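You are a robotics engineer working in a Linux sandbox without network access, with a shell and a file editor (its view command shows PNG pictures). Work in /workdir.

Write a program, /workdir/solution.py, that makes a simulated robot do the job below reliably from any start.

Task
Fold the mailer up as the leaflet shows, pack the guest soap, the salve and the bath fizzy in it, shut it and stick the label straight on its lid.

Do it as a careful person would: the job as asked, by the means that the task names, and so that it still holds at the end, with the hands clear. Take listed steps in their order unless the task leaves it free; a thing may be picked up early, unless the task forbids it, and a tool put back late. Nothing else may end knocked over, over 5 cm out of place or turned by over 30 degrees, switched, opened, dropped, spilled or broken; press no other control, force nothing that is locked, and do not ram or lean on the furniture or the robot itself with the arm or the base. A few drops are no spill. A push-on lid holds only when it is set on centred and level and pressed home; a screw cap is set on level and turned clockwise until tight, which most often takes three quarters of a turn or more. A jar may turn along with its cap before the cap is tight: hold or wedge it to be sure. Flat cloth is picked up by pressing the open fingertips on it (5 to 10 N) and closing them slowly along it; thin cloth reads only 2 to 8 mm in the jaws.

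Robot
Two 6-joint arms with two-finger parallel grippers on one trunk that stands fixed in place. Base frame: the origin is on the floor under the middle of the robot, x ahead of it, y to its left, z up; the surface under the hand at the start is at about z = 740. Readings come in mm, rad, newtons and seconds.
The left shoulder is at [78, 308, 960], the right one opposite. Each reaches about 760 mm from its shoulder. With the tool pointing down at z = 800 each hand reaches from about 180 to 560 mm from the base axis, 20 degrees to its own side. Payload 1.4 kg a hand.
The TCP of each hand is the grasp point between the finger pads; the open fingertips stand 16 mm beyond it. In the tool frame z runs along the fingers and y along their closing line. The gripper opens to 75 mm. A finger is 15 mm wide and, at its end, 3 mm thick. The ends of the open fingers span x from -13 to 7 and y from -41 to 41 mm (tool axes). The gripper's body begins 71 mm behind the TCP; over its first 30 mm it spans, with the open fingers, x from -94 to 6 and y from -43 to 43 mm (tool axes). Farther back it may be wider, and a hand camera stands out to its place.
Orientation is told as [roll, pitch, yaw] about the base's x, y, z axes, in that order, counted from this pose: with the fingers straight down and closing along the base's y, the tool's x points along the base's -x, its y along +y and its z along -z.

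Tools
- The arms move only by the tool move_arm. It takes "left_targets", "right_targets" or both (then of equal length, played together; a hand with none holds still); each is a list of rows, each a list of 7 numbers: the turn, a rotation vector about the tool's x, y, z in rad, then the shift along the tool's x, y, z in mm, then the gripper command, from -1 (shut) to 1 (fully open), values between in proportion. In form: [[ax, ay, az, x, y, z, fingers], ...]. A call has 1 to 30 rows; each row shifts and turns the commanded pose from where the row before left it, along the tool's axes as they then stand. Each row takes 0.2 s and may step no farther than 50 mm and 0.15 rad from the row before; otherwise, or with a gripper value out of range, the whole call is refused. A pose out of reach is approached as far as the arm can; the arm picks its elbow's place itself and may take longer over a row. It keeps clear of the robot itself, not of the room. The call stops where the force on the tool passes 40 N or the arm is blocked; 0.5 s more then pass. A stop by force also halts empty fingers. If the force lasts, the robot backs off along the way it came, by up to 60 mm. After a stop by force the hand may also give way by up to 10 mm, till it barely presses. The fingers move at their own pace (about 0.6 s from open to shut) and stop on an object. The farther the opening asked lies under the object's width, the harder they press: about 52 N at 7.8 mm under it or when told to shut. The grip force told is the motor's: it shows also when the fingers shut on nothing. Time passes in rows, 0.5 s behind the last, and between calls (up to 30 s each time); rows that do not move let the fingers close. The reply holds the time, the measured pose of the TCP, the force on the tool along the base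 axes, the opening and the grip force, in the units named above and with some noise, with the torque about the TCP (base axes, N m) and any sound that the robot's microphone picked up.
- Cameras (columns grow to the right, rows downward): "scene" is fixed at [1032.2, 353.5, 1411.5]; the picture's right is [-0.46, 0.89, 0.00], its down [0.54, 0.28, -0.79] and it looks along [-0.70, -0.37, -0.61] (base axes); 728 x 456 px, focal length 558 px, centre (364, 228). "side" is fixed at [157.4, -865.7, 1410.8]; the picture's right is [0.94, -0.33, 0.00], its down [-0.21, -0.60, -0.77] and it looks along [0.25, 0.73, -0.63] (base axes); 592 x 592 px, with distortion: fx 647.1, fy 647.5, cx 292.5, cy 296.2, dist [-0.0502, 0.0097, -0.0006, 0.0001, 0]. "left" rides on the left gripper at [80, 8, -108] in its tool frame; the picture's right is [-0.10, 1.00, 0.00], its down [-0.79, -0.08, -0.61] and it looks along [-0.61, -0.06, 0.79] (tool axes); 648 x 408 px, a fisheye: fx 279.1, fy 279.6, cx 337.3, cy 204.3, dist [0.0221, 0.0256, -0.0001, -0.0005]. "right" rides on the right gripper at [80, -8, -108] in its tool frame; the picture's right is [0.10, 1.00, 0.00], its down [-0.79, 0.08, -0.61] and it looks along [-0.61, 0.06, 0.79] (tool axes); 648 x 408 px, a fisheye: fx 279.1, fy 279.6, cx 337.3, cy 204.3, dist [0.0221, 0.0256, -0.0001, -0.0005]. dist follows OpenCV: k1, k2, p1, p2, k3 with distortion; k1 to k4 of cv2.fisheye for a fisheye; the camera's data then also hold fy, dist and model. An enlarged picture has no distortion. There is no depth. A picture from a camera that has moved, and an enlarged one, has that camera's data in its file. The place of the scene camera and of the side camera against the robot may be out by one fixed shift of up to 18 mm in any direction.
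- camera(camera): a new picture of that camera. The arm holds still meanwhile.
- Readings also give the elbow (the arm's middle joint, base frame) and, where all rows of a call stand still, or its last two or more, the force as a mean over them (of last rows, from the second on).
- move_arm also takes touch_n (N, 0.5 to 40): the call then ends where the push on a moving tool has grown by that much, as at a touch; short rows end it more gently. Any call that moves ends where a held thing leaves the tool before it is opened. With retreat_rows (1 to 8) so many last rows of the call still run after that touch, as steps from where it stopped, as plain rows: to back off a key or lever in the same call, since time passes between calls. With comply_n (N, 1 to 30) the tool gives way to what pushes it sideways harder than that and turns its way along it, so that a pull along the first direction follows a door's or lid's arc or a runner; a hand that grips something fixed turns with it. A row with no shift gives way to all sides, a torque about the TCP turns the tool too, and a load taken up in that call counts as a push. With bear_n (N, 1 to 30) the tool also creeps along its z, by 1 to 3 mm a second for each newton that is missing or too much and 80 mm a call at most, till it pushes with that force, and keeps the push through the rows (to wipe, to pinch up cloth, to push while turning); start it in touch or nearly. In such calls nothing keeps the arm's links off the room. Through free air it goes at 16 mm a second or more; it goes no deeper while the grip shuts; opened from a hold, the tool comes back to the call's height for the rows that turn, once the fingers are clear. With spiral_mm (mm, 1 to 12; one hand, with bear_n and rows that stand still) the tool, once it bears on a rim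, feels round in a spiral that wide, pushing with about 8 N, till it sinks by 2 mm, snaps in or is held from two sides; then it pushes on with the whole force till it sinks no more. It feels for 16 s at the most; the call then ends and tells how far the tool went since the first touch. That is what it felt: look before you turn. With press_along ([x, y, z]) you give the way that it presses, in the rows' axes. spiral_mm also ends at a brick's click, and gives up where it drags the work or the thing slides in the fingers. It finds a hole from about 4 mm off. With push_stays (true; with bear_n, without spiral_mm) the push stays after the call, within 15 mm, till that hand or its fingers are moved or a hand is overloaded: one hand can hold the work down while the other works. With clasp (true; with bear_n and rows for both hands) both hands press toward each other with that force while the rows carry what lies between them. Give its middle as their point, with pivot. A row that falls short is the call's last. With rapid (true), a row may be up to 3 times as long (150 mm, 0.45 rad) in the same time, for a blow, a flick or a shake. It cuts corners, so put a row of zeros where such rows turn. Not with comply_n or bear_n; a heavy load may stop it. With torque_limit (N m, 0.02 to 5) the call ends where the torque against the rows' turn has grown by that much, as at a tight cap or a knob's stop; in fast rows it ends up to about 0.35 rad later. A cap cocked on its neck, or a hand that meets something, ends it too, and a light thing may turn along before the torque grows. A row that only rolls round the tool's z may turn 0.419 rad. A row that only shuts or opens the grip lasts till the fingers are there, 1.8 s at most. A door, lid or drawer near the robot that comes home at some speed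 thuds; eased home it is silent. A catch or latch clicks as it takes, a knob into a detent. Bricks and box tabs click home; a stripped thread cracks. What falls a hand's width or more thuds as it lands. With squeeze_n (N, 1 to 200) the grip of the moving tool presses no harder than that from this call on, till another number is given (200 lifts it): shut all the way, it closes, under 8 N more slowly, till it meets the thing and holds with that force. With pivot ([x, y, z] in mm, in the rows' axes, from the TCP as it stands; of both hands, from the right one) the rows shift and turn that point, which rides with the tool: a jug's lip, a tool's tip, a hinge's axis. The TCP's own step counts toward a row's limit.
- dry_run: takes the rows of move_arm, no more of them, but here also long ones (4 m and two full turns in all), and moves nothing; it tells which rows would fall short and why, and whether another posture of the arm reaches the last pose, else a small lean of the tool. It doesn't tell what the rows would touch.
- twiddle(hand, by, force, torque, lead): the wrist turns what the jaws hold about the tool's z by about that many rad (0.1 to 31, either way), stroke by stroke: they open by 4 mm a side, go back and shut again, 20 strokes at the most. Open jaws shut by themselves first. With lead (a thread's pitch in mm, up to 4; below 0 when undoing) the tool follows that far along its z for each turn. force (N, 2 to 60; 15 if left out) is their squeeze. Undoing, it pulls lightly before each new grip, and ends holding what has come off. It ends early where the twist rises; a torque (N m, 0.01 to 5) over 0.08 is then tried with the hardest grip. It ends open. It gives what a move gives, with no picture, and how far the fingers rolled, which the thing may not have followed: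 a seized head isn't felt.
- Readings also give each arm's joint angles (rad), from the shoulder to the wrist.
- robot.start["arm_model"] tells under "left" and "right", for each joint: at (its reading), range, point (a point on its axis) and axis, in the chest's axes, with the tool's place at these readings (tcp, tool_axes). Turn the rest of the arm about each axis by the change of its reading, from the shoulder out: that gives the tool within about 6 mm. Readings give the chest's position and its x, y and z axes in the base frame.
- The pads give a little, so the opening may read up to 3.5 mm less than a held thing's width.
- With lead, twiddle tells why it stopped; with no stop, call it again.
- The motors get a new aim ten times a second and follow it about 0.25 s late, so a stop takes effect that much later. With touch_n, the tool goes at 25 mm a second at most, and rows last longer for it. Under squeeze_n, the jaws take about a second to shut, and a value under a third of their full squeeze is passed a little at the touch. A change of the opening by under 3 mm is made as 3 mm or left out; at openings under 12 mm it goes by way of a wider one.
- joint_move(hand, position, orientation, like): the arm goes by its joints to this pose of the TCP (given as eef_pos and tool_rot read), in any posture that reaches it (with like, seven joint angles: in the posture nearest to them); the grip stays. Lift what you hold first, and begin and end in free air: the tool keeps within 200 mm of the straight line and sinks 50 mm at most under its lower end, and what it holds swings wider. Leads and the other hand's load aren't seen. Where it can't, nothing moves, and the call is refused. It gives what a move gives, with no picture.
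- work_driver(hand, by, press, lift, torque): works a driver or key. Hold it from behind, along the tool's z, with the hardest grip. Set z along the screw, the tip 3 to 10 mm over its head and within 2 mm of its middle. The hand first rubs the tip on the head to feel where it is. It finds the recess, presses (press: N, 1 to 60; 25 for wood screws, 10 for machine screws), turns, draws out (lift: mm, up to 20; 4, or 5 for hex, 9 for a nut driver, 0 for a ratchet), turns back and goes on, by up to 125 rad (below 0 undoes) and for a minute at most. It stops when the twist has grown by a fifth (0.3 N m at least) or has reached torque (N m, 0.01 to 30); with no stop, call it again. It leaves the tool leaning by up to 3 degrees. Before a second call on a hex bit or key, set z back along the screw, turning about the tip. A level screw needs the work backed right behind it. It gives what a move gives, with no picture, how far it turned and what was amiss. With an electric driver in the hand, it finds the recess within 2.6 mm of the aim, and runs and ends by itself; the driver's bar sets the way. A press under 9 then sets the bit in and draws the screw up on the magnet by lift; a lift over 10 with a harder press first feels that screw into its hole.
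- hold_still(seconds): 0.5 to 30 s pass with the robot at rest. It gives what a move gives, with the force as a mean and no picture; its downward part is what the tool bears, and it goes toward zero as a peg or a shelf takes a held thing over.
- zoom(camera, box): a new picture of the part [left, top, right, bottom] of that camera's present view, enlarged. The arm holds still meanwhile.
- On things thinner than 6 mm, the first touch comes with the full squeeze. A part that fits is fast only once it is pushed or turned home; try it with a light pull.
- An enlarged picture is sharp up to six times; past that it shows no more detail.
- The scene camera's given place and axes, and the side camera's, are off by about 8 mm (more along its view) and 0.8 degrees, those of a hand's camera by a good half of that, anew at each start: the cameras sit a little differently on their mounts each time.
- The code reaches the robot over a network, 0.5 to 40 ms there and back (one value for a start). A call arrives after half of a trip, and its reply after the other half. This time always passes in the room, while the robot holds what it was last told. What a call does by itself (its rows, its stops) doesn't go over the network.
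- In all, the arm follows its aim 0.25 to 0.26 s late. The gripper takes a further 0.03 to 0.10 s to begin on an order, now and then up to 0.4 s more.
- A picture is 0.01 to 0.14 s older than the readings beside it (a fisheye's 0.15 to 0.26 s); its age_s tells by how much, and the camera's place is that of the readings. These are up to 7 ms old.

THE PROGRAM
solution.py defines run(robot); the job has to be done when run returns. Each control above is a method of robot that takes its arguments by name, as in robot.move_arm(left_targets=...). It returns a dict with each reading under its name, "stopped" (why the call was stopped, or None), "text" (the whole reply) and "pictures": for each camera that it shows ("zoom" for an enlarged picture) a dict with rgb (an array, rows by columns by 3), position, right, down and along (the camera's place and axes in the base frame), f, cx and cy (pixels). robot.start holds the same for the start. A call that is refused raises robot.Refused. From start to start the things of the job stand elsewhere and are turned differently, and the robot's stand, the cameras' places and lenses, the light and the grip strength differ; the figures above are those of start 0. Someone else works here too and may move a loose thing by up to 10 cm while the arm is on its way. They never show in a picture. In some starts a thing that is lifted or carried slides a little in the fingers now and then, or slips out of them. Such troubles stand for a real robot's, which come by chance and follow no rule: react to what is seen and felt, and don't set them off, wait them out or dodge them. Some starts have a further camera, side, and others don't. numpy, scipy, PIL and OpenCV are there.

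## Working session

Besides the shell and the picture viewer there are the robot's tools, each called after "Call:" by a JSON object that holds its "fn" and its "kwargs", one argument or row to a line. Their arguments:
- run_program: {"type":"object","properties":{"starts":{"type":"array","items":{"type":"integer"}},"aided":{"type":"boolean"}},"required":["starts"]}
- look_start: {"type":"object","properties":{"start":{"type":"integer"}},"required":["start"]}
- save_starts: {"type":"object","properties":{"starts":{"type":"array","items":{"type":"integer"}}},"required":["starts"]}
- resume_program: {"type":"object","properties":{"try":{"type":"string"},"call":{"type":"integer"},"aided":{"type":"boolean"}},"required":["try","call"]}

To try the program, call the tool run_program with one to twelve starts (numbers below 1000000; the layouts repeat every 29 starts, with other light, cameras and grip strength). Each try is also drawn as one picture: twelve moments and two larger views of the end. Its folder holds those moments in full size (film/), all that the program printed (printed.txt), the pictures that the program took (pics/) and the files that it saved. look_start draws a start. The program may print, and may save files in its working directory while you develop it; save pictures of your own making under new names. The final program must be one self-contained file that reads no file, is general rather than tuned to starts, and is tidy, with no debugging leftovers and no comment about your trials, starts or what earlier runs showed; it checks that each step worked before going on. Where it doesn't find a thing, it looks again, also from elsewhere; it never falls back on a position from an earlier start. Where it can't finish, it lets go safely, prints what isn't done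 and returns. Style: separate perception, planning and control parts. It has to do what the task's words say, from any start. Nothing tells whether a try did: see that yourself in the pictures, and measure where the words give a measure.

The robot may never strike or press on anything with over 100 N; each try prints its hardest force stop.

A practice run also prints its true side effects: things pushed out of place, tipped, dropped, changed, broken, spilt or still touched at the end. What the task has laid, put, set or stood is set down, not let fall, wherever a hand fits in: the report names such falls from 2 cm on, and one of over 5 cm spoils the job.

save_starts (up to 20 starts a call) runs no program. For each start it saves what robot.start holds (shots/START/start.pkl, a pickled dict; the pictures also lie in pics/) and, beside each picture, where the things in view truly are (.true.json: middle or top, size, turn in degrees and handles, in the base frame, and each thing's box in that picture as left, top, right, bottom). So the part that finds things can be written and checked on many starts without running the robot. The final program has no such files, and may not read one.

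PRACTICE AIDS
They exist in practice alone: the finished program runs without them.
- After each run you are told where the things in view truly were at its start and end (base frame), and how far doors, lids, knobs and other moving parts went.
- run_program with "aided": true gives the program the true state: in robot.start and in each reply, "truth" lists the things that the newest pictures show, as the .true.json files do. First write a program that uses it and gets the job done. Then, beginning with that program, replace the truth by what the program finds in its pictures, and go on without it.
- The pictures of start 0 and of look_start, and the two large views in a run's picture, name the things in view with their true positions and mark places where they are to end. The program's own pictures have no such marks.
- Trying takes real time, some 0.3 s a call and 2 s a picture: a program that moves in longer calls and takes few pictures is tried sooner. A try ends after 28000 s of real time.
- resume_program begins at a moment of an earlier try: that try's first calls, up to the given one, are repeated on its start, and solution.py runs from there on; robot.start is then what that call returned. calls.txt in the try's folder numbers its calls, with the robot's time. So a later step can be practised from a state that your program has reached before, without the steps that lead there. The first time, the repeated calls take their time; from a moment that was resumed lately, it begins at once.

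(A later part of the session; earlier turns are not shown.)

View /workdir/tmp/m.png

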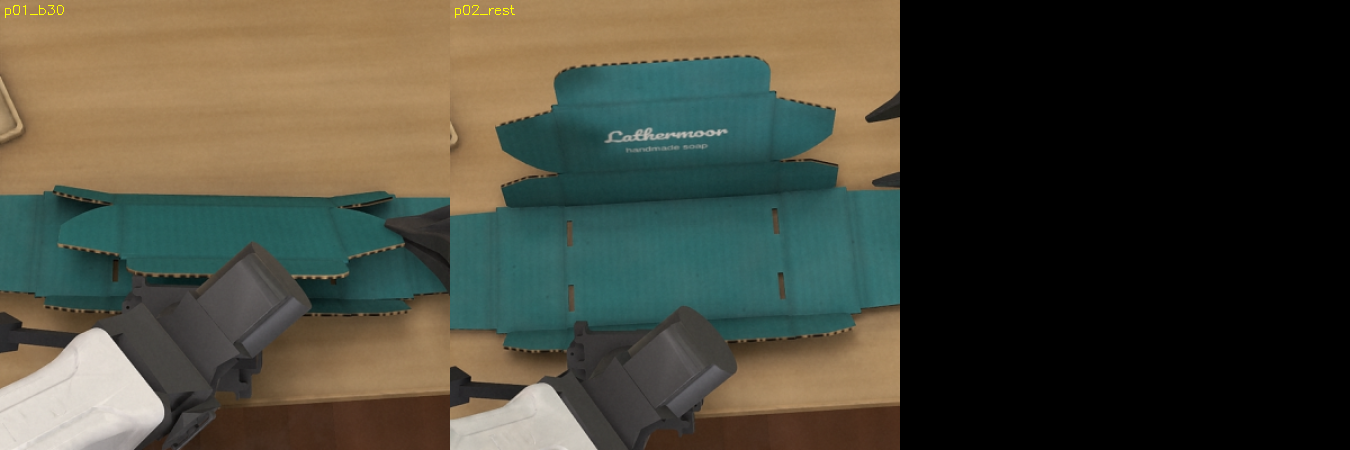

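```bash
cd /workdir && cat src/00_head.py src/10_mailer.py src/20_arm.py src/40_plan.py src/42_room.py
```

```text
"""Fold a gift mailer, pack it, shut it and label it.

Lengths are in mm.  A pose is a 4 x 4 matrix.  A hand's pose is that of its fingertips, with the
tool's axes.  The box frame lies on the table under the middle of the mailer's bottom, with X to
the right and Y towards the lid.
"""
import contextlib
import copy
import itertools

import cv2
import numpy as np
from scipy import ndimage
from scipy.optimize import least_squares
from scipy.spatial.distance import cdist

TABLE_Z = 740.0
HANDS = ("left", "right")
SIDE = {"left": -1, "right": 1}
OTHER = {"left": "right", "right": "left"}
RIGHTWARD, FORWARD, DOWN = np.diag([1.0, -1.0, -1.0])


class Failure(Exception):
    """A step that could not be done."""


# ======================================================================================
# Geometry
# ======================================================================================

def unit(v):
    v = np.asarray(v, float)
    return v / (np.linalg.norm(v, axis=-1, keepdims=True) + 1e-12)


def sind(degrees):
    return np.sin(np.radians(degrees))


def cosd(degrees):
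    return np.cos(np.radians(degrees))


def rotation(vector):
    return cv2.Rodrigues(np.asarray(vector, float))[0]


def rotation_vector(matrix):
    axis = np.array([matrix[2, 1] - matrix[1, 2], matrix[0, 2] - matrix[2, 0],
                     matrix[1, 0] - matrix[0, 1]]) / 2
    sine = np.linalg.norm(axis)
    return axis * np.arctan2(sine, (np.trace(matrix) - 1) / 2) / max(sine, 1e-12)


def pose(position=(0, 0, 0), axes=None):
    result = np.eye(4)
    result[:3, 3] = position
    if axes is not None:
        result[:3, :3] = axes
    return result


def inverse(frame):
    return pose(-frame[:3, :3].T @ frame[:3, 3], frame[:3, :3].T)


def apply(frame, points):
    return np.asarray(points, float) @ frame[:3, :3].T + frame[:3, 3]


def on_table(x, y, yaw):
    """The frame that lies on the table at x, y, turned by yaw degrees."""
    return pose((x, y, TABLE_Z), rotation((0, 0, np.radians(yaw))))


def place_of(frame):
    """x, y and yaw of a frame that lies on the table."""
    return np.array([frame[0, 3], frame[1, 3], np.degrees(np.arctan2(frame[1, 0], frame[0, 0]))])


def turn_about(point, axis, degrees):
    axes = rotation(unit(axis) * np.radians(degrees))
    return pose(point - axes @ np.asarray(point, float), axes)


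def blend(first, second, share):
    turn = rotation_vector(first[:3, :3].T @ second[:3, :3])
    return pose(first[:3, 3] + share * (second[:3, 3] - first[:3, 3]),
                first[:3, :3] @ rotation(share * turn))


def separation(first, second):
    """Distance (mm) and angle (rad) between two poses."""
    return (np.linalg.norm(first[:3, 3] - second[:3, 3]),
            np.linalg.norm(rotation_vector(first[:3, :3].T @ second[:3, :3])))


def arc(x, y, radius, start, end, count=5):
    return [(x + radius * cosd(a), y + radius * sind(a)) for a in np.linspace(start, end, count)]


# ======================================================================================
# The mailer: its panels as they lie in the flat blank
# ======================================================================================

CARD, DOUBLE_WALL = 3.0, 9.8


class Panel:
    """A stiff piece of the blank; it rises about a crease through `hinge` on its parent."""

    def __init__(self, parent, hinge, outward, outline):
        self.parent = parent
        self.hinge = np.array([*hinge, CARD / 2])
        self.axis = np.cross([*outward, 0], [0, 0, 1.0])
        self.outline = np.array(outline, float)

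    def samples(self, step=16):
        """Points that are spread evenly over the panel."""
        low, high = self.outline.min(0), self.outline.max(0)
        xs, ys = (np.linspace(a, b, 2 + int((b - a) / step)) for a, b in zip(low, high))
        return [(x, y, CARD / 2) for x in xs for y in ys
                if cv2.pointPolygonTest(self.outline.astype(np.float32), (x, y), True) > -4]


def make_panels():
    def both_halves(half):
        return half + [(-x, y) for x, y in half[::-1] if abs(x) > 1e-6]

    panels = {
        "bottom": Panel(None, (0, 0), (0, 1), both_halves([(98, -56.5), (98, 56.5)])),
        "front": Panel("bottom", (0, -56.5), (0, -1),
                       both_halves(arc(0, -114.3, 11, 90, 0) + [(95, -114.3), (95, -56.5)])),
        "back": Panel("bottom", (0, 56.5), (0, 1), both_halves([(95, 56.5), (95, 114.3)])),
        "lid": Panel("back", (0, 114.3), (0, 1), both_halves([(87, 114.3), (87, 223)])),
        "tuck": Panel("lid", (0, 223), (0, 1), both_halves([(82, 223)] + arc(60, 252, 22, 0, 90))),
    }
    ear = [(95, 59.5), (142, 59.5), (147, 64.5), (147, 96), (122, 110), (95, 112)]
    wings = [
        ("front ear", "front", 95, [(x, -y) for x, y in ear[::-1]]),
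        ("back ear", "back", 95, ear),
        ("outer", "bottom", 98, [(98, -56.5), (101, -57.7), (156, -57.7), (156, 57.7),
                                 (101, 57.7), (98, 56.5)]),
        ("top", "{} outer", 156, [(156, -54), (163, -54), (163, 54), (156, 54)]),
        ("inner", "{} top", 163, [(163, -54), (218.5, -50.5), (218.5, 50.5), (163, 54)]),
        ("flap", "lid", 87, [(87, 116), (95, 117.5), (105, 123), (115, 132.5), (125, 145.5),
                             (135, 162), (135, 199), (87, 216)]),
    ]
    for hand, side in SIDE.items():
        for name, parent, crease, outline in wings:
            panels[f"{hand} {name}"] = Panel(parent.format(hand), (side * crease, 0), (side, 0),
                                             [(side * x, y) for x, y in outline[::side]])
    return panels


PANELS = make_panels()
SLOTS = [np.array([(89, 18), (93.5, 18), (93.5, 41), (89, 41)]) * (sx, sy)
         for sx in (-1, 1) for sy in (-1, 1)]


def panel_frames(angles):
    """Where each panel of the flat blank is carried by the given crease angles (degrees)."""
    frames = {"bottom": np.eye(4)}
    for name, panel in PANELS.items():
        if panel.parent:
            frames[name] = frames[panel.parent] @ turn_about(panel.hinge, panel.axis,
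                                                             angles.get(name, 0.0))
    return frames


# ======================================================================================
# The arms: kinematics, and what lies between their readings and the truth
# ======================================================================================

JOINT_LOW = np.array([-2.583, -1.536, 0.36, -1.536, 0.2, -2.059])    # short of a straight elbow or wrist
JOINT_HIGH = np.array([3.019, 2.059, 3.054, 1.536, 3.107, 2.059])
JOINT_STIFFNESS = np.array([240.0, 300.0, 280.0, 30.0, 18.0, 15.0])
JOINT_LEVER = np.array([350.0, 300.0, 280.0, 200.0, 170.0, 130.0])   # about how far the hand goes per rad
SHOULDER = np.array([60.0, -300.0, 960.0])
UPPER_ARM, FOREARM, FOREARM_BEND, WRIST_LINK = 264.0, 252.24, 0.2402, 74.3
TIP_FROM_TCP = np.array([-5.0, 0.0, 16.0])
TIP_FROM_WRIST = np.array([44.0, 0.0, 166.1]) + TIP_FROM_TCP
FULL_GAP, TIP_WIDTH, TIP_THICKNESS = 75.0, 12.0, 2.5
MIRROR = np.diag([1.0, -1.0, 1.0, 1.0])


def as_right(hand, frame):
    """The left arm is the mirror image of the right one."""
    return MIRROR @ frame @ MIRROR if hand == "left" else frame


def joint_angles(hand, tip):
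    """The six joint angles for a fingertip pose; the elbow is straight where it is too far."""
    tip = as_right(hand, tip)
    across, _, along = tip[:3, :3].T
    wrist = apply(tip, -TIP_FROM_WRIST) - SHOULDER
    outward = unit([wrist[0], wrist[1], 0])
    normal = np.array([-outward[1], outward[0], 0])
    pitch = np.arctan2(along @ outward, along[2]) % (2 * np.pi)
    swivel = np.cos(pitch) * outward - [0, 0, np.sin(pitch)]
    reach = wrist @ outward - WRIST_LINK * np.sin(pitch) - 20
    height = wrist[2] - WRIST_LINK * np.cos(pitch)
    elbow = np.arccos(np.clip((reach ** 2 + height ** 2 - UPPER_ARM ** 2 - FOREARM ** 2)
                              / (2 * UPPER_ARM * FOREARM), -1, 1))
    shoulder = np.arctan2(reach, height) - np.arctan2(FOREARM * np.sin(elbow),
                                                      UPPER_ARM + FOREARM * np.cos(elbow))
    return np.array([np.arctan2(outward[1], outward[0]), shoulder, elbow + FOREARM_BEND,
                     pitch - shoulder - elbow - FOREARM_BEND,
                     np.pi / 2 - np.arcsin(np.clip(along @ normal, -1, 1)),
                     np.arctan2(-swivel @ tip[:3, 1], swivel @ across)])


def joint_margin(hand, tip):
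    """How far (rad) the nearest joint is from its end; below zero the pose is out of reach."""
    angles = joint_angles(hand, tip)
    return min((angles - JOINT_LOW).min(), (JOINT_HIGH - angles).min())


def arm_chain(angles):
    """Fingertip pose of the right arm, and a point on and the direction of each joint's axis."""
    links = ((0, 0, 0), (20, 0, 0), (0, 0, UPPER_ARM), (-60, 0, 245), (0, 0, WRIST_LINK), (0, 0, 0))
    point, axes, points, directions = SHOULDER, np.eye(3), [], []
    for link, axis, angle in zip(links, (2, 1, 1, 1, 0, 2), angles - [0, 0, 0, 0, np.pi / 2, 0]):
        point = point + axes @ link
        points.append(point)
        directions.append(axes[:, axis])
        axes = axes @ rotation(np.eye(3)[axis] * angle)
    return pose(point + axes @ TIP_FROM_WRIST, axes), np.array(points), np.array(directions)


def within_reach(hand, tip):
    """This pose, or the nearest one that the joints allow."""
    angles = np.clip(joint_angles(hand, tip), JOINT_LOW + 0.01, JOINT_HIGH - 0.01)
    return as_right(hand, arm_chain(angles)[0])


def gravity_torques(angles):
    """Roughly what the arm's own weight puts on each joint (N m)."""
    tip, points, directions = arm_chain(angles)
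    centres = np.array([points[0], points[1:3].mean(0), points[2:4].mean(0),
                        points[4] - 50 * directions[4], points[4], apply(tip, (-39, 0, -116))])
    weights = np.triu(np.tile([0, 13.7, 9.8, 4.5, 3.9, 5.9], (6, 1)))
    moments = (weights @ centres - weights.sum(1)[:, None] * points) / 1000
    return moments[:, 0] * directions[:, 1] - moments[:, 1] * directions[:, 0]


def pushing(hand, tip, force):
    """The pose to aim at so that the soft joints make fingertips held at `tip` exert `force`."""
    angles = joint_angles(hand, tip)
    rest, points, directions = arm_chain(angles)
    levers = np.cross(directions, rest[:3, 3] - points) / 1000
    torques = levers @ (np.asarray(force) * (1, SIDE[hand], 1))
    return tip @ as_right(hand, inverse(rest) @ arm_chain(angles + torques / JOINT_STIFFNESS)[0])


class ArmModel:
    """Joint offsets, sag and play of one arm, and how its base and its camera really sit."""

    SPREAD = np.r_[0.5, 1, 1, 4, 3, 3,                 # joint offsets, degrees
                   0.01, 0.1, 0.15, 0.5, 0.5, 0.01,    # sag, degrees per N m
                   0.01, 0.01, 0.01, 0.25, 0.25, 0.01, # play, degrees
                   15, 15, 10, 0.4, 0.4, 0.4,          # base, mm and degrees
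                   3, 3, 3, 0.5, 0.5, 0.5]             # camera, mm and degrees

    def __init__(self, hand, mount):
        self.hand = hand
        self.mount = mount
        self.errors = np.zeros(len(self.SPREAD))

    def tip_at(self, angles, torques):
        offset, sag, play, base, _ = self.errors.reshape(5, 6)
        tip = arm_chain(angles + np.radians(offset + sag * torques + play * np.tanh(torques / 0.1)))[0]
        tilt = rotation(np.radians(base[3:]))
        return as_right(self.hand, pose(SHOULDER - tilt @ SHOULDER + base[:3], tilt) @ tip)

    def camera_on(self, tip):
        slip = self.errors[-6:]
        return tip @ self.mount @ pose(slip[:3], rotation(np.radians(slip[3:])))

    def true_pose(self, read):
        angles = joint_angles(self.hand, read)
        nominal = as_right(self.hand, arm_chain(angles)[0])
        return read @ inverse(nominal) @ self.tip_at(angles, gravity_torques(angles))

    def read_pose(self, true):
        read = true
        for _ in range(4):
            read = read @ inverse(self.true_pose(read)) @ true
        return read


def calibrate(models, sightings, blank):
    """Fit the arm models to (hand, read pose, camera pose in the box frame) triples.

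    Returns the blank's frame and the root mean square of what is left unexplained (mm).
    """
    postures = [joint_angles(hand, read) for hand, read, _ in sightings]
    torques = [gravity_torques(angles) for angles in postures]

    def misfit(x):
        for hand, share in zip(HANDS, x[3:].reshape(2, -1)):
            models[hand].errors = share * ArmModel.SPREAD
        box, rows = on_table(*x[:3]), []
        for (hand, _, seen), angles, torque in zip(sightings, postures, torques):
            gap = inverse(box @ seen) @ models[hand].camera_on(models[hand].tip_at(angles, torque))
            rows += [apply(gap, (0, 0, 150)) - (0, 0, 150), 150 * rotation_vector(gap[:3, :3])]
        return np.r_[np.ravel(rows) / 0.4, x[3:]]

    fit = least_squares(misfit, np.r_[place_of(blank), np.zeros(2 * len(ArmModel.SPREAD))],
                        loss="soft_l1", f_scale=2.5, max_nfev=25, ftol=1e-4)
    left_over = misfit(fit.x)[:6 * len(sightings)] * 0.4
    return on_table(*fit.x[:3]), float(np.sqrt(np.mean(left_over ** 2)))


# ======================================================================================
# Planning
# ======================================================================================

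OVERFOLD = 142.0    # card that is held this far over springs back to nearly square
SETTING_TIME = 5.0  # s for which a crease is held bent
DRAG_EXCESS = 1.3   # fingertips creep on the card that they drag
THRUST = 12.0       # N against a cut edge, so that friction can lift it
ELBOW_ROOM = 25.0   # what an arm keeps free around it on its way
FORK = 40.0         # opening of a hand that has one finger under a panel and one over it


def sprung_back(degrees):
    """Where a crease comes to rest after it was held at this angle."""
    return 0.655 * (degrees - 12)


def grip(position, heading=-90.0, lean=(0.0, 0.0)):
    """A fingertip pose.

    With the fingers straight down, `heading` is the direction (degrees from X) in which the
    camera stands out; the hand is then leant over its tips by `lean` degrees towards X and Y.
    """
    upright = np.array([[cosd(heading), sind(heading), 0], [sind(heading), -cosd(heading), 0],
                        [0, 0, -1]]).T
    return pose(position, rotation(np.radians([-lean[1], lean[0], 0])) @ upright)


def rest_pose(hand):
    return grip((290, -SIDE[hand] * 310, TABLE_Z + 220), 180)


def survey_poses(hand, blank):
    """Varied poses from which a hand's camera sees most of the flat blank."""
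    side = SIDE[hand]
    x, y, _ = apply(blank, (0, 30, 0))
    frame = on_table(np.clip(x, 320, 420), y, -90)
    wishes = [(0, 30, 150, 0, (0, 0)), (60, 20, 105, 0, (40, 0)), (90, -10, 105, 60, (35, -10)),
              (0, -10, 115, 110, (10, 10)), (-40, 10, 105, 50, (-15, 0)), (0, 40, 110, 10, (0, -25)),
              (90, 30, 105, -50, (15, -10)), (60, 0, 110, -30, (20, 20)), (-30, 10, 105, 20, (30, 10))]
    poses = []
    for aside, ahead, up, turn, lean in wishes:
        for back in range(0, 200, 20):
            wish = frame @ grip((side * (aside + back), ahead - 0.6 * back, up), -90 + side * turn,
                                (side * lean[0], lean[1]))
            if joint_margin(hand, wish) > 0.2:
                poses.append(wish)
                break
    return poses


HAND_BALLS = np.array([(91, -8, -131, 21), (45, -8, -135, 8), (-45, 0, -58, 14), (-39, 0, -135, 30),
                       (-39, 0, -175, 34), *((x, y, -92, 14) for x in (-79, -39, 1) for y in (-33, 33))])
FINGER_BALLS = np.array([(0, 0, -5, 6), (-4, 0, -18, 11), (0, 4, -38, 10), (-22, 4, -38, 10), (0, 10, -62, 14),
                         (-36, 8, -60, 14), (-70, 10, -74, 14)])


def arm_balls(hand, angles, opening=None, bare=0.0):
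    """Balls (x, y, z, radius) that fill an arm; with an opening also its fingers, but for `bare` mm."""
    tip, joints, axes = arm_chain(angles)
    balls = HAND_BALLS if opening is None else np.vstack(
        [HAND_BALLS] + [(FINGER_BALLS + (0, opening / 2, 0, 0)) * (1, side, 1, 1) for side in (-1, 1)])
    balls = balls[balls[:, 2] < -bare]
    forearm = joints[3] + np.outer((0, 60, 120, 180), rotation(FOREARM_BEND * axes[2]) @ unit(joints[2] - joints[3]))
    centres = np.vstack([apply(tip, balls[:, :3]), joints[4] - 58 * axes[4], joints[2], forearm])
    return np.c_[centres * (1, SIDE[hand], 1), np.r_[balls[:, 3], 38, 45, 46, 36, 36, 36]]


def mailer_balls(box, angles):
    """Small balls that cover the mailer."""
    frames = panel_frames(angles)
    centres = np.vstack([apply(box @ frames[name], panel.samples()) for name, panel in PANELS.items()])
    return np.c_[centres, np.full(len(centres), 3.0)]


def other_arm_balls(hand, tip, opening):
    """Balls round an arm as the other one has to see it: the robot keeps its arms well apart."""
    return arm_balls(hand, joint_angles(hand, tip), opening) + (0, 0, 0, 10)


def gap_between(balls, others):
    return (cdist(balls[:, :3], others[:, :3]) - balls[:, 3:] - others[:, 3]).min()


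def box_distance(points, centre, half):
    beyond = np.abs(points - centre) - half
    return np.linalg.norm(np.maximum(beyond, 0), axis=-1) + np.minimum(beyond.max(-1), 0)


class Room:
    """What stands around the mailer, each thing as a frame on the table."""

    def __init__(self, feeder, tray, leaflet, edge):
        self.feeder, self.tray, self.leaflet, self.edge = feeder, tray, leaflet, edge

    def clearance(self, points):
        """Distance from the feeder, the tray with its goods, the leaflet and the robot's trunk."""
        return np.min([box_distance(apply(inverse(self.feeder), points), 0, (60, 60, 76)),
                       box_distance(apply(inverse(self.feeder), points), (0, -60, 75), (30, 25, 1)),
                       box_distance(apply(inverse(self.tray), points), 0, (85, 110, 30)),
                       apply(inverse(self.leaflet), points) @ (0, -cosd(20), sind(20)),
                       box_distance(points, (0, 0, 821), (157, 440, 33))], 0)

    def free(self, balls):
        return (np.minimum(self.clearance(balls[:, :3]), balls[:, 2] - TABLE_Z) - balls[:, 3]).min()

    def margin(self, hand, tip):
        """How much room (mm) an arm has at this pose; a degree to a joint's end counts as 2 mm."""
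        return min(self.free(arm_balls(hand, joint_angles(hand, tip))), 2 * np.degrees(joint_margin(hand, tip)))

    def route(self, hand, start, goal, opening, obstacles):
        """Poses on a short way through the joints' space that keeps off the room and the obstacles."""
        def clearance(angles):
            balls = arm_balls(hand, angles, opening)
            return min(self.free(balls), gap_between(balls, obstacles))

        def steps(*corners):
            return np.vstack([np.linspace(a, b, 2 + int(np.abs((b - a) * JOINT_LEVER).max() / 18))[1:]
                              for a, b in zip(corners, corners[1:])])

        first, last = (joint_angles(hand, within_reach(hand, tip)) for tip in (start, goal))
        at_first, at_last = clearance(first), clearance(last)
        detours = np.random.default_rng(0).normal(size=(150, 6)) * np.linspace(0, 160, 150)[:, None] / JOINT_LEVER
        best, shortfall = None, np.inf
        for detour in detours:
            way = steps(first, *(np.clip(first + share * (last - first) + detour, JOINT_LOW + 0.1, JOINT_HIGH - 0.05)
                                 for share in (0.2, 0.8)), last)
            count, worst = np.arange(len(way)), 0.0
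            wanted = np.minimum(ELBOW_ROOM, np.minimum(at_first + 2 * count, at_last + 2 * count[::-1]) - 2)
            for index in np.argsort(count % 5, kind="stable"):
                worst = max(worst, wanted[index] - clearance(way[index]))
                if worst >= shortfall:
                    break
            else:
                best, shortfall = way, worst
                if worst == 0:
                    break
        return [as_right(hand, arm_chain(angles)[0]) for angles in best[-3::-2][::-1]] + [goal], shortfall
```

```bash
cd /workdir && cat src/45_folds.py src/50_control.py
```

```text
# The strokes below are laid out in the box frame for the right hand; `for_hand` mirrors them.

class Waypoint:
    """Where a hand is to be, how far open, and with what force (N) it is to push there.

    With `finger`, the position is that of the inner face of the finger that lies in that direction.
    """

    def __init__(self, position, heading, lean=(0, 0), opening=0.0, force=(0, 0, 0), finger=None):
        self.pose = grip(position, heading, lean)
        if finger is not None:
            self.pose = self.pose @ pose((0, -np.sign(self.pose[:3, 1] @ finger) * opening / 2, 0))
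        self.opening = opening
        self.force = np.array(force, float)

    def but(self, shift=(0, 0, 0), back=0.0, **changes):
        """A copy that is shifted, drawn back along the fingers, or otherwise changed."""
        result = copy.copy(self)
        vars(result).update(changes)
        result.pose = pose(shift) @ result.pose @ pose((0, 0, -back))
        return result

    def against(self, direction, newtons=0.0):
        """A copy whose fingertips' foremost corner in that direction, not their middle, is there."""
        reach = np.abs(np.asarray(direction) @ self.pose[:3, :2]) @ (TIP_WIDTH / 2, TIP_THICKNESS)
        return self.but(-reach * np.asarray(direction), force=newtons * np.asarray(direction))


def for_hand(hand, stroke):
    if hand == "right":
        return stroke
    flip = np.diag([-1.0, 1.0, 1.0, 1.0])
    return [step.but(pose=flip @ step.pose @ MIRROR, force=flip[:3, :3] @ step.force) for step in stroke]


def pushing_panel(name, spot, angles, heading, lean, newtons=0.0):
    """Shut fingertips on the outer face of a panel, at a spot given as in the flat blank."""
    frame = panel_frames(angles)[name]
    return Waypoint(apply(frame, (*spot, 0)), heading, lean).against(frame[:3, 2], newtons)


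def pin_down(spot, heading, lean, against=(0, 0)):
    """A fingertip comes down on the flat card and keeps it from sliding."""
    touch = Waypoint((*spot, CARD), heading, lean).against(DOWN)
    stroke = [touch.but((0, 0, 70)), touch.but((0, 0, 6)), touch.but(force=15 * DOWN)]
    return stroke + any(against) * [touch.but(force=20 * DOWN + 6 * np.array([*against, 0]))]


def plan_pin(room, hand, box, spots, obstacles, against=(0, 0)):
    """The most upright pin, on the earliest of these spots, that leaves the arm enough room."""
    def merit(choice):
        rank, heading, *lean = choice
        above, low = (box @ step.pose for step in for_hand(hand, pin_down(spots[rank], heading, lean)[:2]))
        angles = joint_angles(hand, low)
        space = min(room.margin(hand, above), room.margin(hand, low), gap_between(arm_balls(hand, angles), obstacles),
                    gap_between(arm_balls(hand, angles, 0.0, 30), obstacles) + 8)
        return min(space, 22) - 0.1 * np.hypot(*lean) - 0.01 * abs(heading) - 2 * rank

    rank, heading, *lean = best = max(itertools.product(range(len(spots)), range(-90, 31, 15), range(0, 49, 8),
                                                        range(-32, 9, 8)), key=merit)
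    print("pin", hand, spots[rank], heading, lean, round(merit(best)))
    return pin_down(spots[rank], heading, lean, against)


def drag(motion):
    """For each hand, the stroke that slides the mailer over the table by pressing on its bottom."""
    strokes = {}
    for hand, side in SIDE.items():
        touch = Waypoint((70, 0, CARD), -60, (8, -12)).against(DOWN)
        x, y, turn = place_of(motion) * (side, 1, side) * DRAG_EXCESS
        poses = [pose((share * x, share * y, 0), rotation((0, 0, np.radians(share * turn)))) @ touch.pose
                 for share in np.linspace(0, 1, 5)]
        pull = 6 * (DOWN + 0.6 * unit(poses[-1][:3, 3] - poses[0][:3, 3]))
        end = touch.but(pose=poses[-1])
        strokes[hand] = ([touch.but((0, 0, 90)), touch.but((0, 0, 6)), touch.but(force=6 * DOWN)]
                         + [touch.but(pose=p, force=pull) for p in poses]
                         + [end.but((0, 0, 6)), end.but((0, 0, 90))])
    return strokes


def lift_edge(edge, outward, heading, length, degrees):
    """One finger presses against a flat panel's cut edge and, by friction, bends it up a little."""
    outward = np.array([*outward, 0.0])
    touch = Waypoint((*edge, 0.5), heading, 11 * outward[:2], FORK, finger=outward)
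    beside = touch.but(4 * outward)
    stroke = [beside.but((0, 0, 60)), beside.but((0, 0, 5)), beside.but(force=4 * DOWN)]
    stroke += [touch.but(force=press * DOWN - thrust * outward)
               for press, thrust in ((5, 4), (5, 8), (10, 8), (11, THRUST), (7, THRUST), (3, THRUST))]
    for angle in np.linspace(0, degrees, 5):
        along = cosd(angle) * outward - sind(angle) * DOWN
        stroke.append(touch.but(length * (along - outward), force=-THRUST * along))
    slack = stroke[-1].but(force=np.zeros(3))
    return stroke + 7 * stroke[-1:] + [slack, beside.but(8 * outward - 0.7 * slack.pose[2, 3] * DOWN)]


def scoop_flap():
    """One finger goes in under the bent-up flap."""
    def fork(x, z, lean):
        return Waypoint((x, 175, z), -90, (lean, 0), FORK, finger=RIGHTWARD)

    return [fork(146, 20, 25), fork(143, 3, 35), fork(124, 3, 38), fork(112, 11, 40), fork(103, 16, 40)]


def holding_flap(wall, flap, slant, opening=0.0, newtons=0.0):
    """Fingers round a lid flap; at no slant they come from the side, at 90 degrees from the tuck."""
    spot = np.array([107, 175, CARD / 2])
    frames = panel_frames({"back": wall, "right flap": flap})
    flat = Waypoint(spot, -90, (90, 0), opening, newtons * frames["back"][:3, 2])
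    return flat.but(pose=frames["right flap"] @ turn_about(spot, (0, 0, 1), slant) @ flat.pose)


def swing_lid(start, end, opening=0.0, effort=1 / 36):
    """The hand on the flap goes from one (wall, flap, slant) to another."""
    return [holding_flap(*hold, opening, effort * hold[0]) for hold in np.linspace(start, end, 8)]


def has_room(room, hand, box, stroke, least=14):
    return all(room.margin(hand, box @ step.pose) > least for step in for_hand(hand, stroke))


def plan_heave(room, hand, box, goal):
    """The holds with which a hand takes the flat lid, bends it up, lets it rest and, at `goal`, leans it back."""
    for wall, slant, flap in itertools.product(range(94, 50, -4), range(-10, 55, 4), range(40, -1, -8)):
        bent = np.array([wall, flap, slant])
        if has_room(room, hand, box, [holding_flap(*bent)]):
            for flat in ((0, first, slant) for first in range(50, 66, 5)):
                slack, leant = (flat + (bent - flat) * (sprung_back(wall) - less) / wall for less in (0, 25))
                slack[1] = 25
                if (has_room(room, hand, box, swing_lid(flat, bent))
                        and has_room(room, hand, goal, swing_lid(slack, leant))):
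                    return flat, bent, slack, leant
    raise Failure("the lid's flap is out of reach")


def plan_overswing(room, hand, box):
    """The holds between which a hand takes the half-raised back wall farthest over and flattens the flap."""
    for wall, flap, slant in itertools.product(range(130, 100, -4), range(-4, 27, 6), range(18, 51, 4)):
        end = (wall, flap, slant)
        if has_room(room, hand, box, leave_flap(end)):
            for start in ((62, first, slant) for first in (24, 32, 40)):
                if has_room(room, hand, box, swing_lid(start, end)):
                    return start, end
    raise Failure("the back wall can't be bent over here")


def leave_flap(hold):
    return [holding_flap(*hold, 50).but(back=back) for back in (0, 45)]


def catch_front_wall():
    """One finger presses the raised wall down to a known height, the other goes in under its edge."""
    def fork(y, z, opening, lean=25):
        return Waypoint((66, y, z), 0, (10, -lean), opening, finger=FORWARD)

    return [fork(-124, 85, 65), fork(-126, 17, 48), fork(-100, 12, 44), fork(-96, 17, 24), fork(-82, 32, 8),
            fork(-74, 38, 0)]


def holding_front(angle, radius=36.0, opening=0.0, x=50.0, slant=28.0):
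    """Fingers that pinch the front wall from above, their tips `radius` from its crease."""
    spot = np.array([x, -56.5 - radius, CARD / 2])
    flat = Waypoint(spot, 0, (0, -90), opening)
    return flat.but(pose=panel_frames({"front": angle})["front"] @ turn_about(spot, (0, 0, 1), slant) @ flat.pose)


def anchor_front_wall():
    """The half-raised wall is held down on the table, by a hand that leans away from the lid."""
    return holding_front(62, 42, 0, 66, 14).but(force=4 * DOWN)


def fold_front_ear():
    """The stroke that pushes the ear round, and the one that leaves it."""
    def push(angle):
        heading, *lean = (np.interp(angle, (-25, OVERFOLD), ends) for ends in ((-45, 0), (30, 16), (-5, 0)))
        return pushing_panel("right front ear", (133, -84), {"front": 88, "right front ear": angle},
                             heading, lean, max(angle, 0) / 75)

    clear = push(50).but((0, 0, 30), back=30)
    return ([push(-25).but((25, -15, 60)), *map(push, np.linspace(-25, OVERFOLD, 9))],
            [push(110), push(80), push(55), clear, clear.but((30, 0, 50))])


def fold_back_ear(wall):
    """The same behind, where the fingers slide off the ear's end so as not to push the free wall over."""
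    def push(angle, reach, newtons=0.0):
        heading, *lean = (np.interp(angle, (-25, OVERFOLD), ends) for ends in ((-70, -120), (42, 49), (3, -32)))
        return pushing_panel("right back ear", (95 + reach, 80), {"back": wall, "right back ear": angle},
                             heading, lean, newtons)

    behind, past = push(-25, 42), push(118, 68)
    return ([behind.but((45, 0, 60)), behind.but((25, 0, 5)), behind]
            + [push(angle, reach, angle / 65) for angle, reach in
               ((0, 40), (25, 38), (50, 35), (75, 31), (95, 32), (112, 37), (126, 43))],
            [push(124, 56, 1), past, past.but((20, -15, 50)), past.but((70, -20, 90))])


def inner_wall(outer, bend):
    return panel_frames({"right outer": outer, "right top": bend / 2, "right inner": bend / 2})["right inner"]


def holding_wing(outer, bend, opening=0.0):
    """Fingers that pinch the wing's free end."""
    flat = Waypoint((200, 0, CARD / 2), -90, (90, 0), opening)
    slant = turn_about(flat.pose[:3, 3], DOWN, outer / 3.5)
    return flat.but(pose=inner_wall(outer, bend) @ slant @ flat.pose, force=-RIGHTWARD * outer / 30)


def scoop_wing():
    """One finger goes in under the wing's bent-up end."""
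    def fork(x, z, lean):
        return Waypoint((x, 0, z), -90, (lean, 0), FORK, finger=RIGHTWARD)

    return [fork(230, 60, 28), fork(230, 12, 28), fork(204, 9, 34), fork(197, 16, 38),
            holding_wing(12, 42, 14), holding_wing(12, 42)]


def raise_wing():
    return [holding_wing(outer, bend) for outer, bend in np.linspace((12, 42), (92, 8), 7)]


def leave_wing():
    slack = holding_wing(56, 18).but(force=np.zeros(3))
    return [holding_wing(74, 14), slack, slack.but(opening=20), slack.but(back=32, opening=20)]


def roll_wing():
    """The inner finger pushes the wing up and over, till it stands between the fingers like a roof."""
    def lead(outer, bend, lean, opening, reach=33):
        return Waypoint(apply(inner_wall(outer, bend), (163 + reach, -18, 0)), -90, (lean, -21), opening,
                        finger=-RIGHTWARD)

    return [lead(35, 15, 20, 0, 74), lead(35, 15, 25, 0), lead(53, 22, 25, 30), lead(72, 45, 25, 55),
            lead(82, 70, 28, 58), lead(82, 100, 28, 58), lead(84, 108, 26, 48),
            lead(89, 120, 18, 40, 34), lead(90, 140, 5, 33, 37)]


def squeeze_wing():
    """The fingers close the roof into a double wall without dragging its tabs on the floor."""
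    return [Waypoint((x, -18, z), -90, (lean, -21), opening, finger=-RIGHTWARD)
            for x, z, lean, opening in ((74, 22, -5, 29), (80, 24, -2, 22), (86, 26, 1, 15),
                                        (90, 26, 2, DOUBLE_WALL), (90, 22, 0, DOUBLE_WALL), (90, 17, 0, DOUBLE_WALL))]

# ======================================================================================
# Control
# ======================================================================================

def read_tip(reply, hand):
    """A hand's fingertip pose as its motors tell it."""
    roll, pitch, yaw = reply[f"{hand}_tool_rot"]
    axes = (rotation((0, 0, yaw)) @ rotation((0, pitch, 0)) @ rotation((roll, 0, 0))
            @ np.diag([-1.0, 1.0, -1.0]))
    return pose(reply[f"{hand}_eef_pos"], axes) @ pose(TIP_FROM_TCP)


class Rig:
    """Moves the hands to true poses and takes pictures whose cameras stand at true poses."""

    ROW_SECONDS, ROWS_PER_CALL = 0.2, 30

    def __init__(self, robot):
        self.robot = robot
        self.readings = {k: v for k, v in robot.start.items() if k != "pictures"}
        self.lenses = {name: View(picture) for name, picture in robot.start["pictures"].items()}
        self.fixed = {name: np.eye(4) for name in self.lenses if name not in HANDS}
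        self.command = {hand: self.read(hand) for hand in HANDS}
        self.opening = {hand: FULL_GAP for hand in HANDS}
        self.models = {hand: ArmModel(hand, inverse(self.read(hand)) @ self.lenses[hand].pose)
                       for hand in HANDS}

    def read(self, hand):
        return read_tip(self.readings, hand)

    def tip(self, hand):
        return self.models[hand].true_pose(self.read(hand))

    def aim(self, hand):
        return self.models[hand].true_pose(self.command[hand])

    def gap(self, hand):
        return self.readings[f"{hand}_finger_gap"]

    def force(self, hand):
        return np.array(self.readings[f"{hand}_contact_force"])

    def note(self, reply):
        self.readings.update({k: v for k, v in reply.items() if k != "pictures"})
        return reply["stopped"]

    def camera_pose(self, camera):
        if camera in HANDS:
            return self.models[camera].camera_on(self.tip(camera))
        return self.fixed[camera] @ self.lenses[camera].pose

    def look(self, camera, points=None):
        """A new picture; with points, an enlarged one that just holds them."""
        lens = self.lenses[camera]
        told = self.read(camera) @ self.models[camera].mount if camera in HANDS else lens.pose
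        true = self.camera_pose(camera)
        if points is None:
            view = View(self.robot.camera(camera=camera)["pictures"][camera])
        else:
            pixels = lens.pixels(apply(lens.pose @ inverse(true), points))
            low = np.clip(pixels.min(0), 0, lens.size - 24)
            high = np.clip(pixels.max(0), low + 24, lens.size)
            box = [int(v) for v in (*low, *high)]
            view = View(self.robot.zoom(camera=camera, box=box)["pictures"]["zoom"])
        view.pose = true @ inverse(told) @ view.pose
        return view

    def wait(self, seconds=0.5):
        self.note(self.robot.hold_still(seconds=seconds))

    def move(self, paths, speed=150.0, **options):
        """Play a list of (true pose, opening) for one hand or both; returns why it stopped."""
        aims = subdivide({hand: [(self.aim(hand), self.opening[hand])] + path for hand, path in paths.items()},
                         speed * self.ROW_SECONDS, 0.13)
        aims = subdivide({hand: [(self.command[hand], self.opening[hand])]
                          + [(within_reach(hand, self.models[hand].read_pose(tip)), opening)
                             for tip, opening in rows] for hand, rows in aims.items()}, 46, 0.145)
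        for first in range(0, len(next(iter(aims.values()))), self.ROWS_PER_CALL):
            stopped = self.play({hand: rows[first:first + self.ROWS_PER_CALL]
                                 for hand, rows in aims.items()}, **options)
            if stopped:
                return stopped
        return None

    def jump(self, hand, tip):
        """Go by the joints to a pose in free air, after which the commanded pose is known for sure."""
        read = self.models[hand].read_pose(tip)
        axes = read[:3, :3] @ np.diag([-1.0, 1.0, -1.0])
        turns = np.arctan2(axes[2, 1], axes[2, 2]), -np.arcsin(axes[2, 0]), np.arctan2(axes[1, 0], axes[0, 0])
        self.note(self.robot.joint_move(hand=hand, position=apply(read, -TIP_FROM_TCP).tolist(),
                                        orientation=[float(turn) for turn in turns]))
        self.command[hand] = read

    def play(self, aims, **options):
        """One call of move_arm through these (read pose, opening) rows."""
        trails, targets = {}, {}
        for hand, rows in aims.items():
            trails[hand] = [self.command[hand]] + [aim for aim, _ in rows]
            tcps = [tip @ pose(-TIP_FROM_TCP) for tip in trails[hand]]
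            steps = [inverse(a) @ b for a, b in zip(tcps, tcps[1:])]
            targets[f"{hand}_targets"] = [
                [*rotation_vector(step[:3, :3]).tolist(), *step[:3, 3].tolist(),
                 float(np.clip(2 * opening / FULL_GAP - 1, -1, 1))]
                for step, (_, opening) in zip(steps, rows)]
        stopped = self.note(self.robot.move_arm(**targets, **options))
        for hand, rows in aims.items():
            self.command[hand], self.opening[hand] = rows[-1]
            if stopped:
                self.command[hand], row = nearest_on(trails[hand], self.read(hand))
                self.opening[hand] = rows[row][1]
                if "now the measured one" in stopped:
                    self.command[hand] = self.read(hand)
            if f"{hand} hand out of reach" in self.readings["text"]:
                self.command[hand], stopped = self.read(hand), stopped or "out of reach"
        return stopped


def subdivide(paths, *longest):
    """Rows that lead along paths of (pose, opening) in step, none longer than these mm and rad."""
    rows = {hand: [] for hand in paths}
    for index in range(1, max(map(len, paths.values()))):
        legs = {hand: (path + index * path[-1:])[index - 1:index + 1] for hand, path in paths.items()}
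        spans = np.array([separation(start[0], end[0]) for start, end in legs.values()])
        count = max(1, int(np.ceil((spans / longest).max())))
        for hand, ((start, was), (end, opening)) in legs.items():
            rows[hand] += [(blend(start, end, share), was + share * (opening - was))
                           for share in np.arange(1, count + 1) / count]
    return rows


def nearest_on(trail, reached):
    """The pose on a trail of poses that lies nearest to the reached one, and its row."""
    shares = np.linspace(0, 1, 21)
    candidates = [(blend(a, b, share), row)
                  for row, (a, b) in enumerate(zip(trail, trail[1:])) for share in shares]
    return min(candidates, key=lambda c: np.hypot(*np.multiply(separation(c[0], reached), (1, 100))))
```

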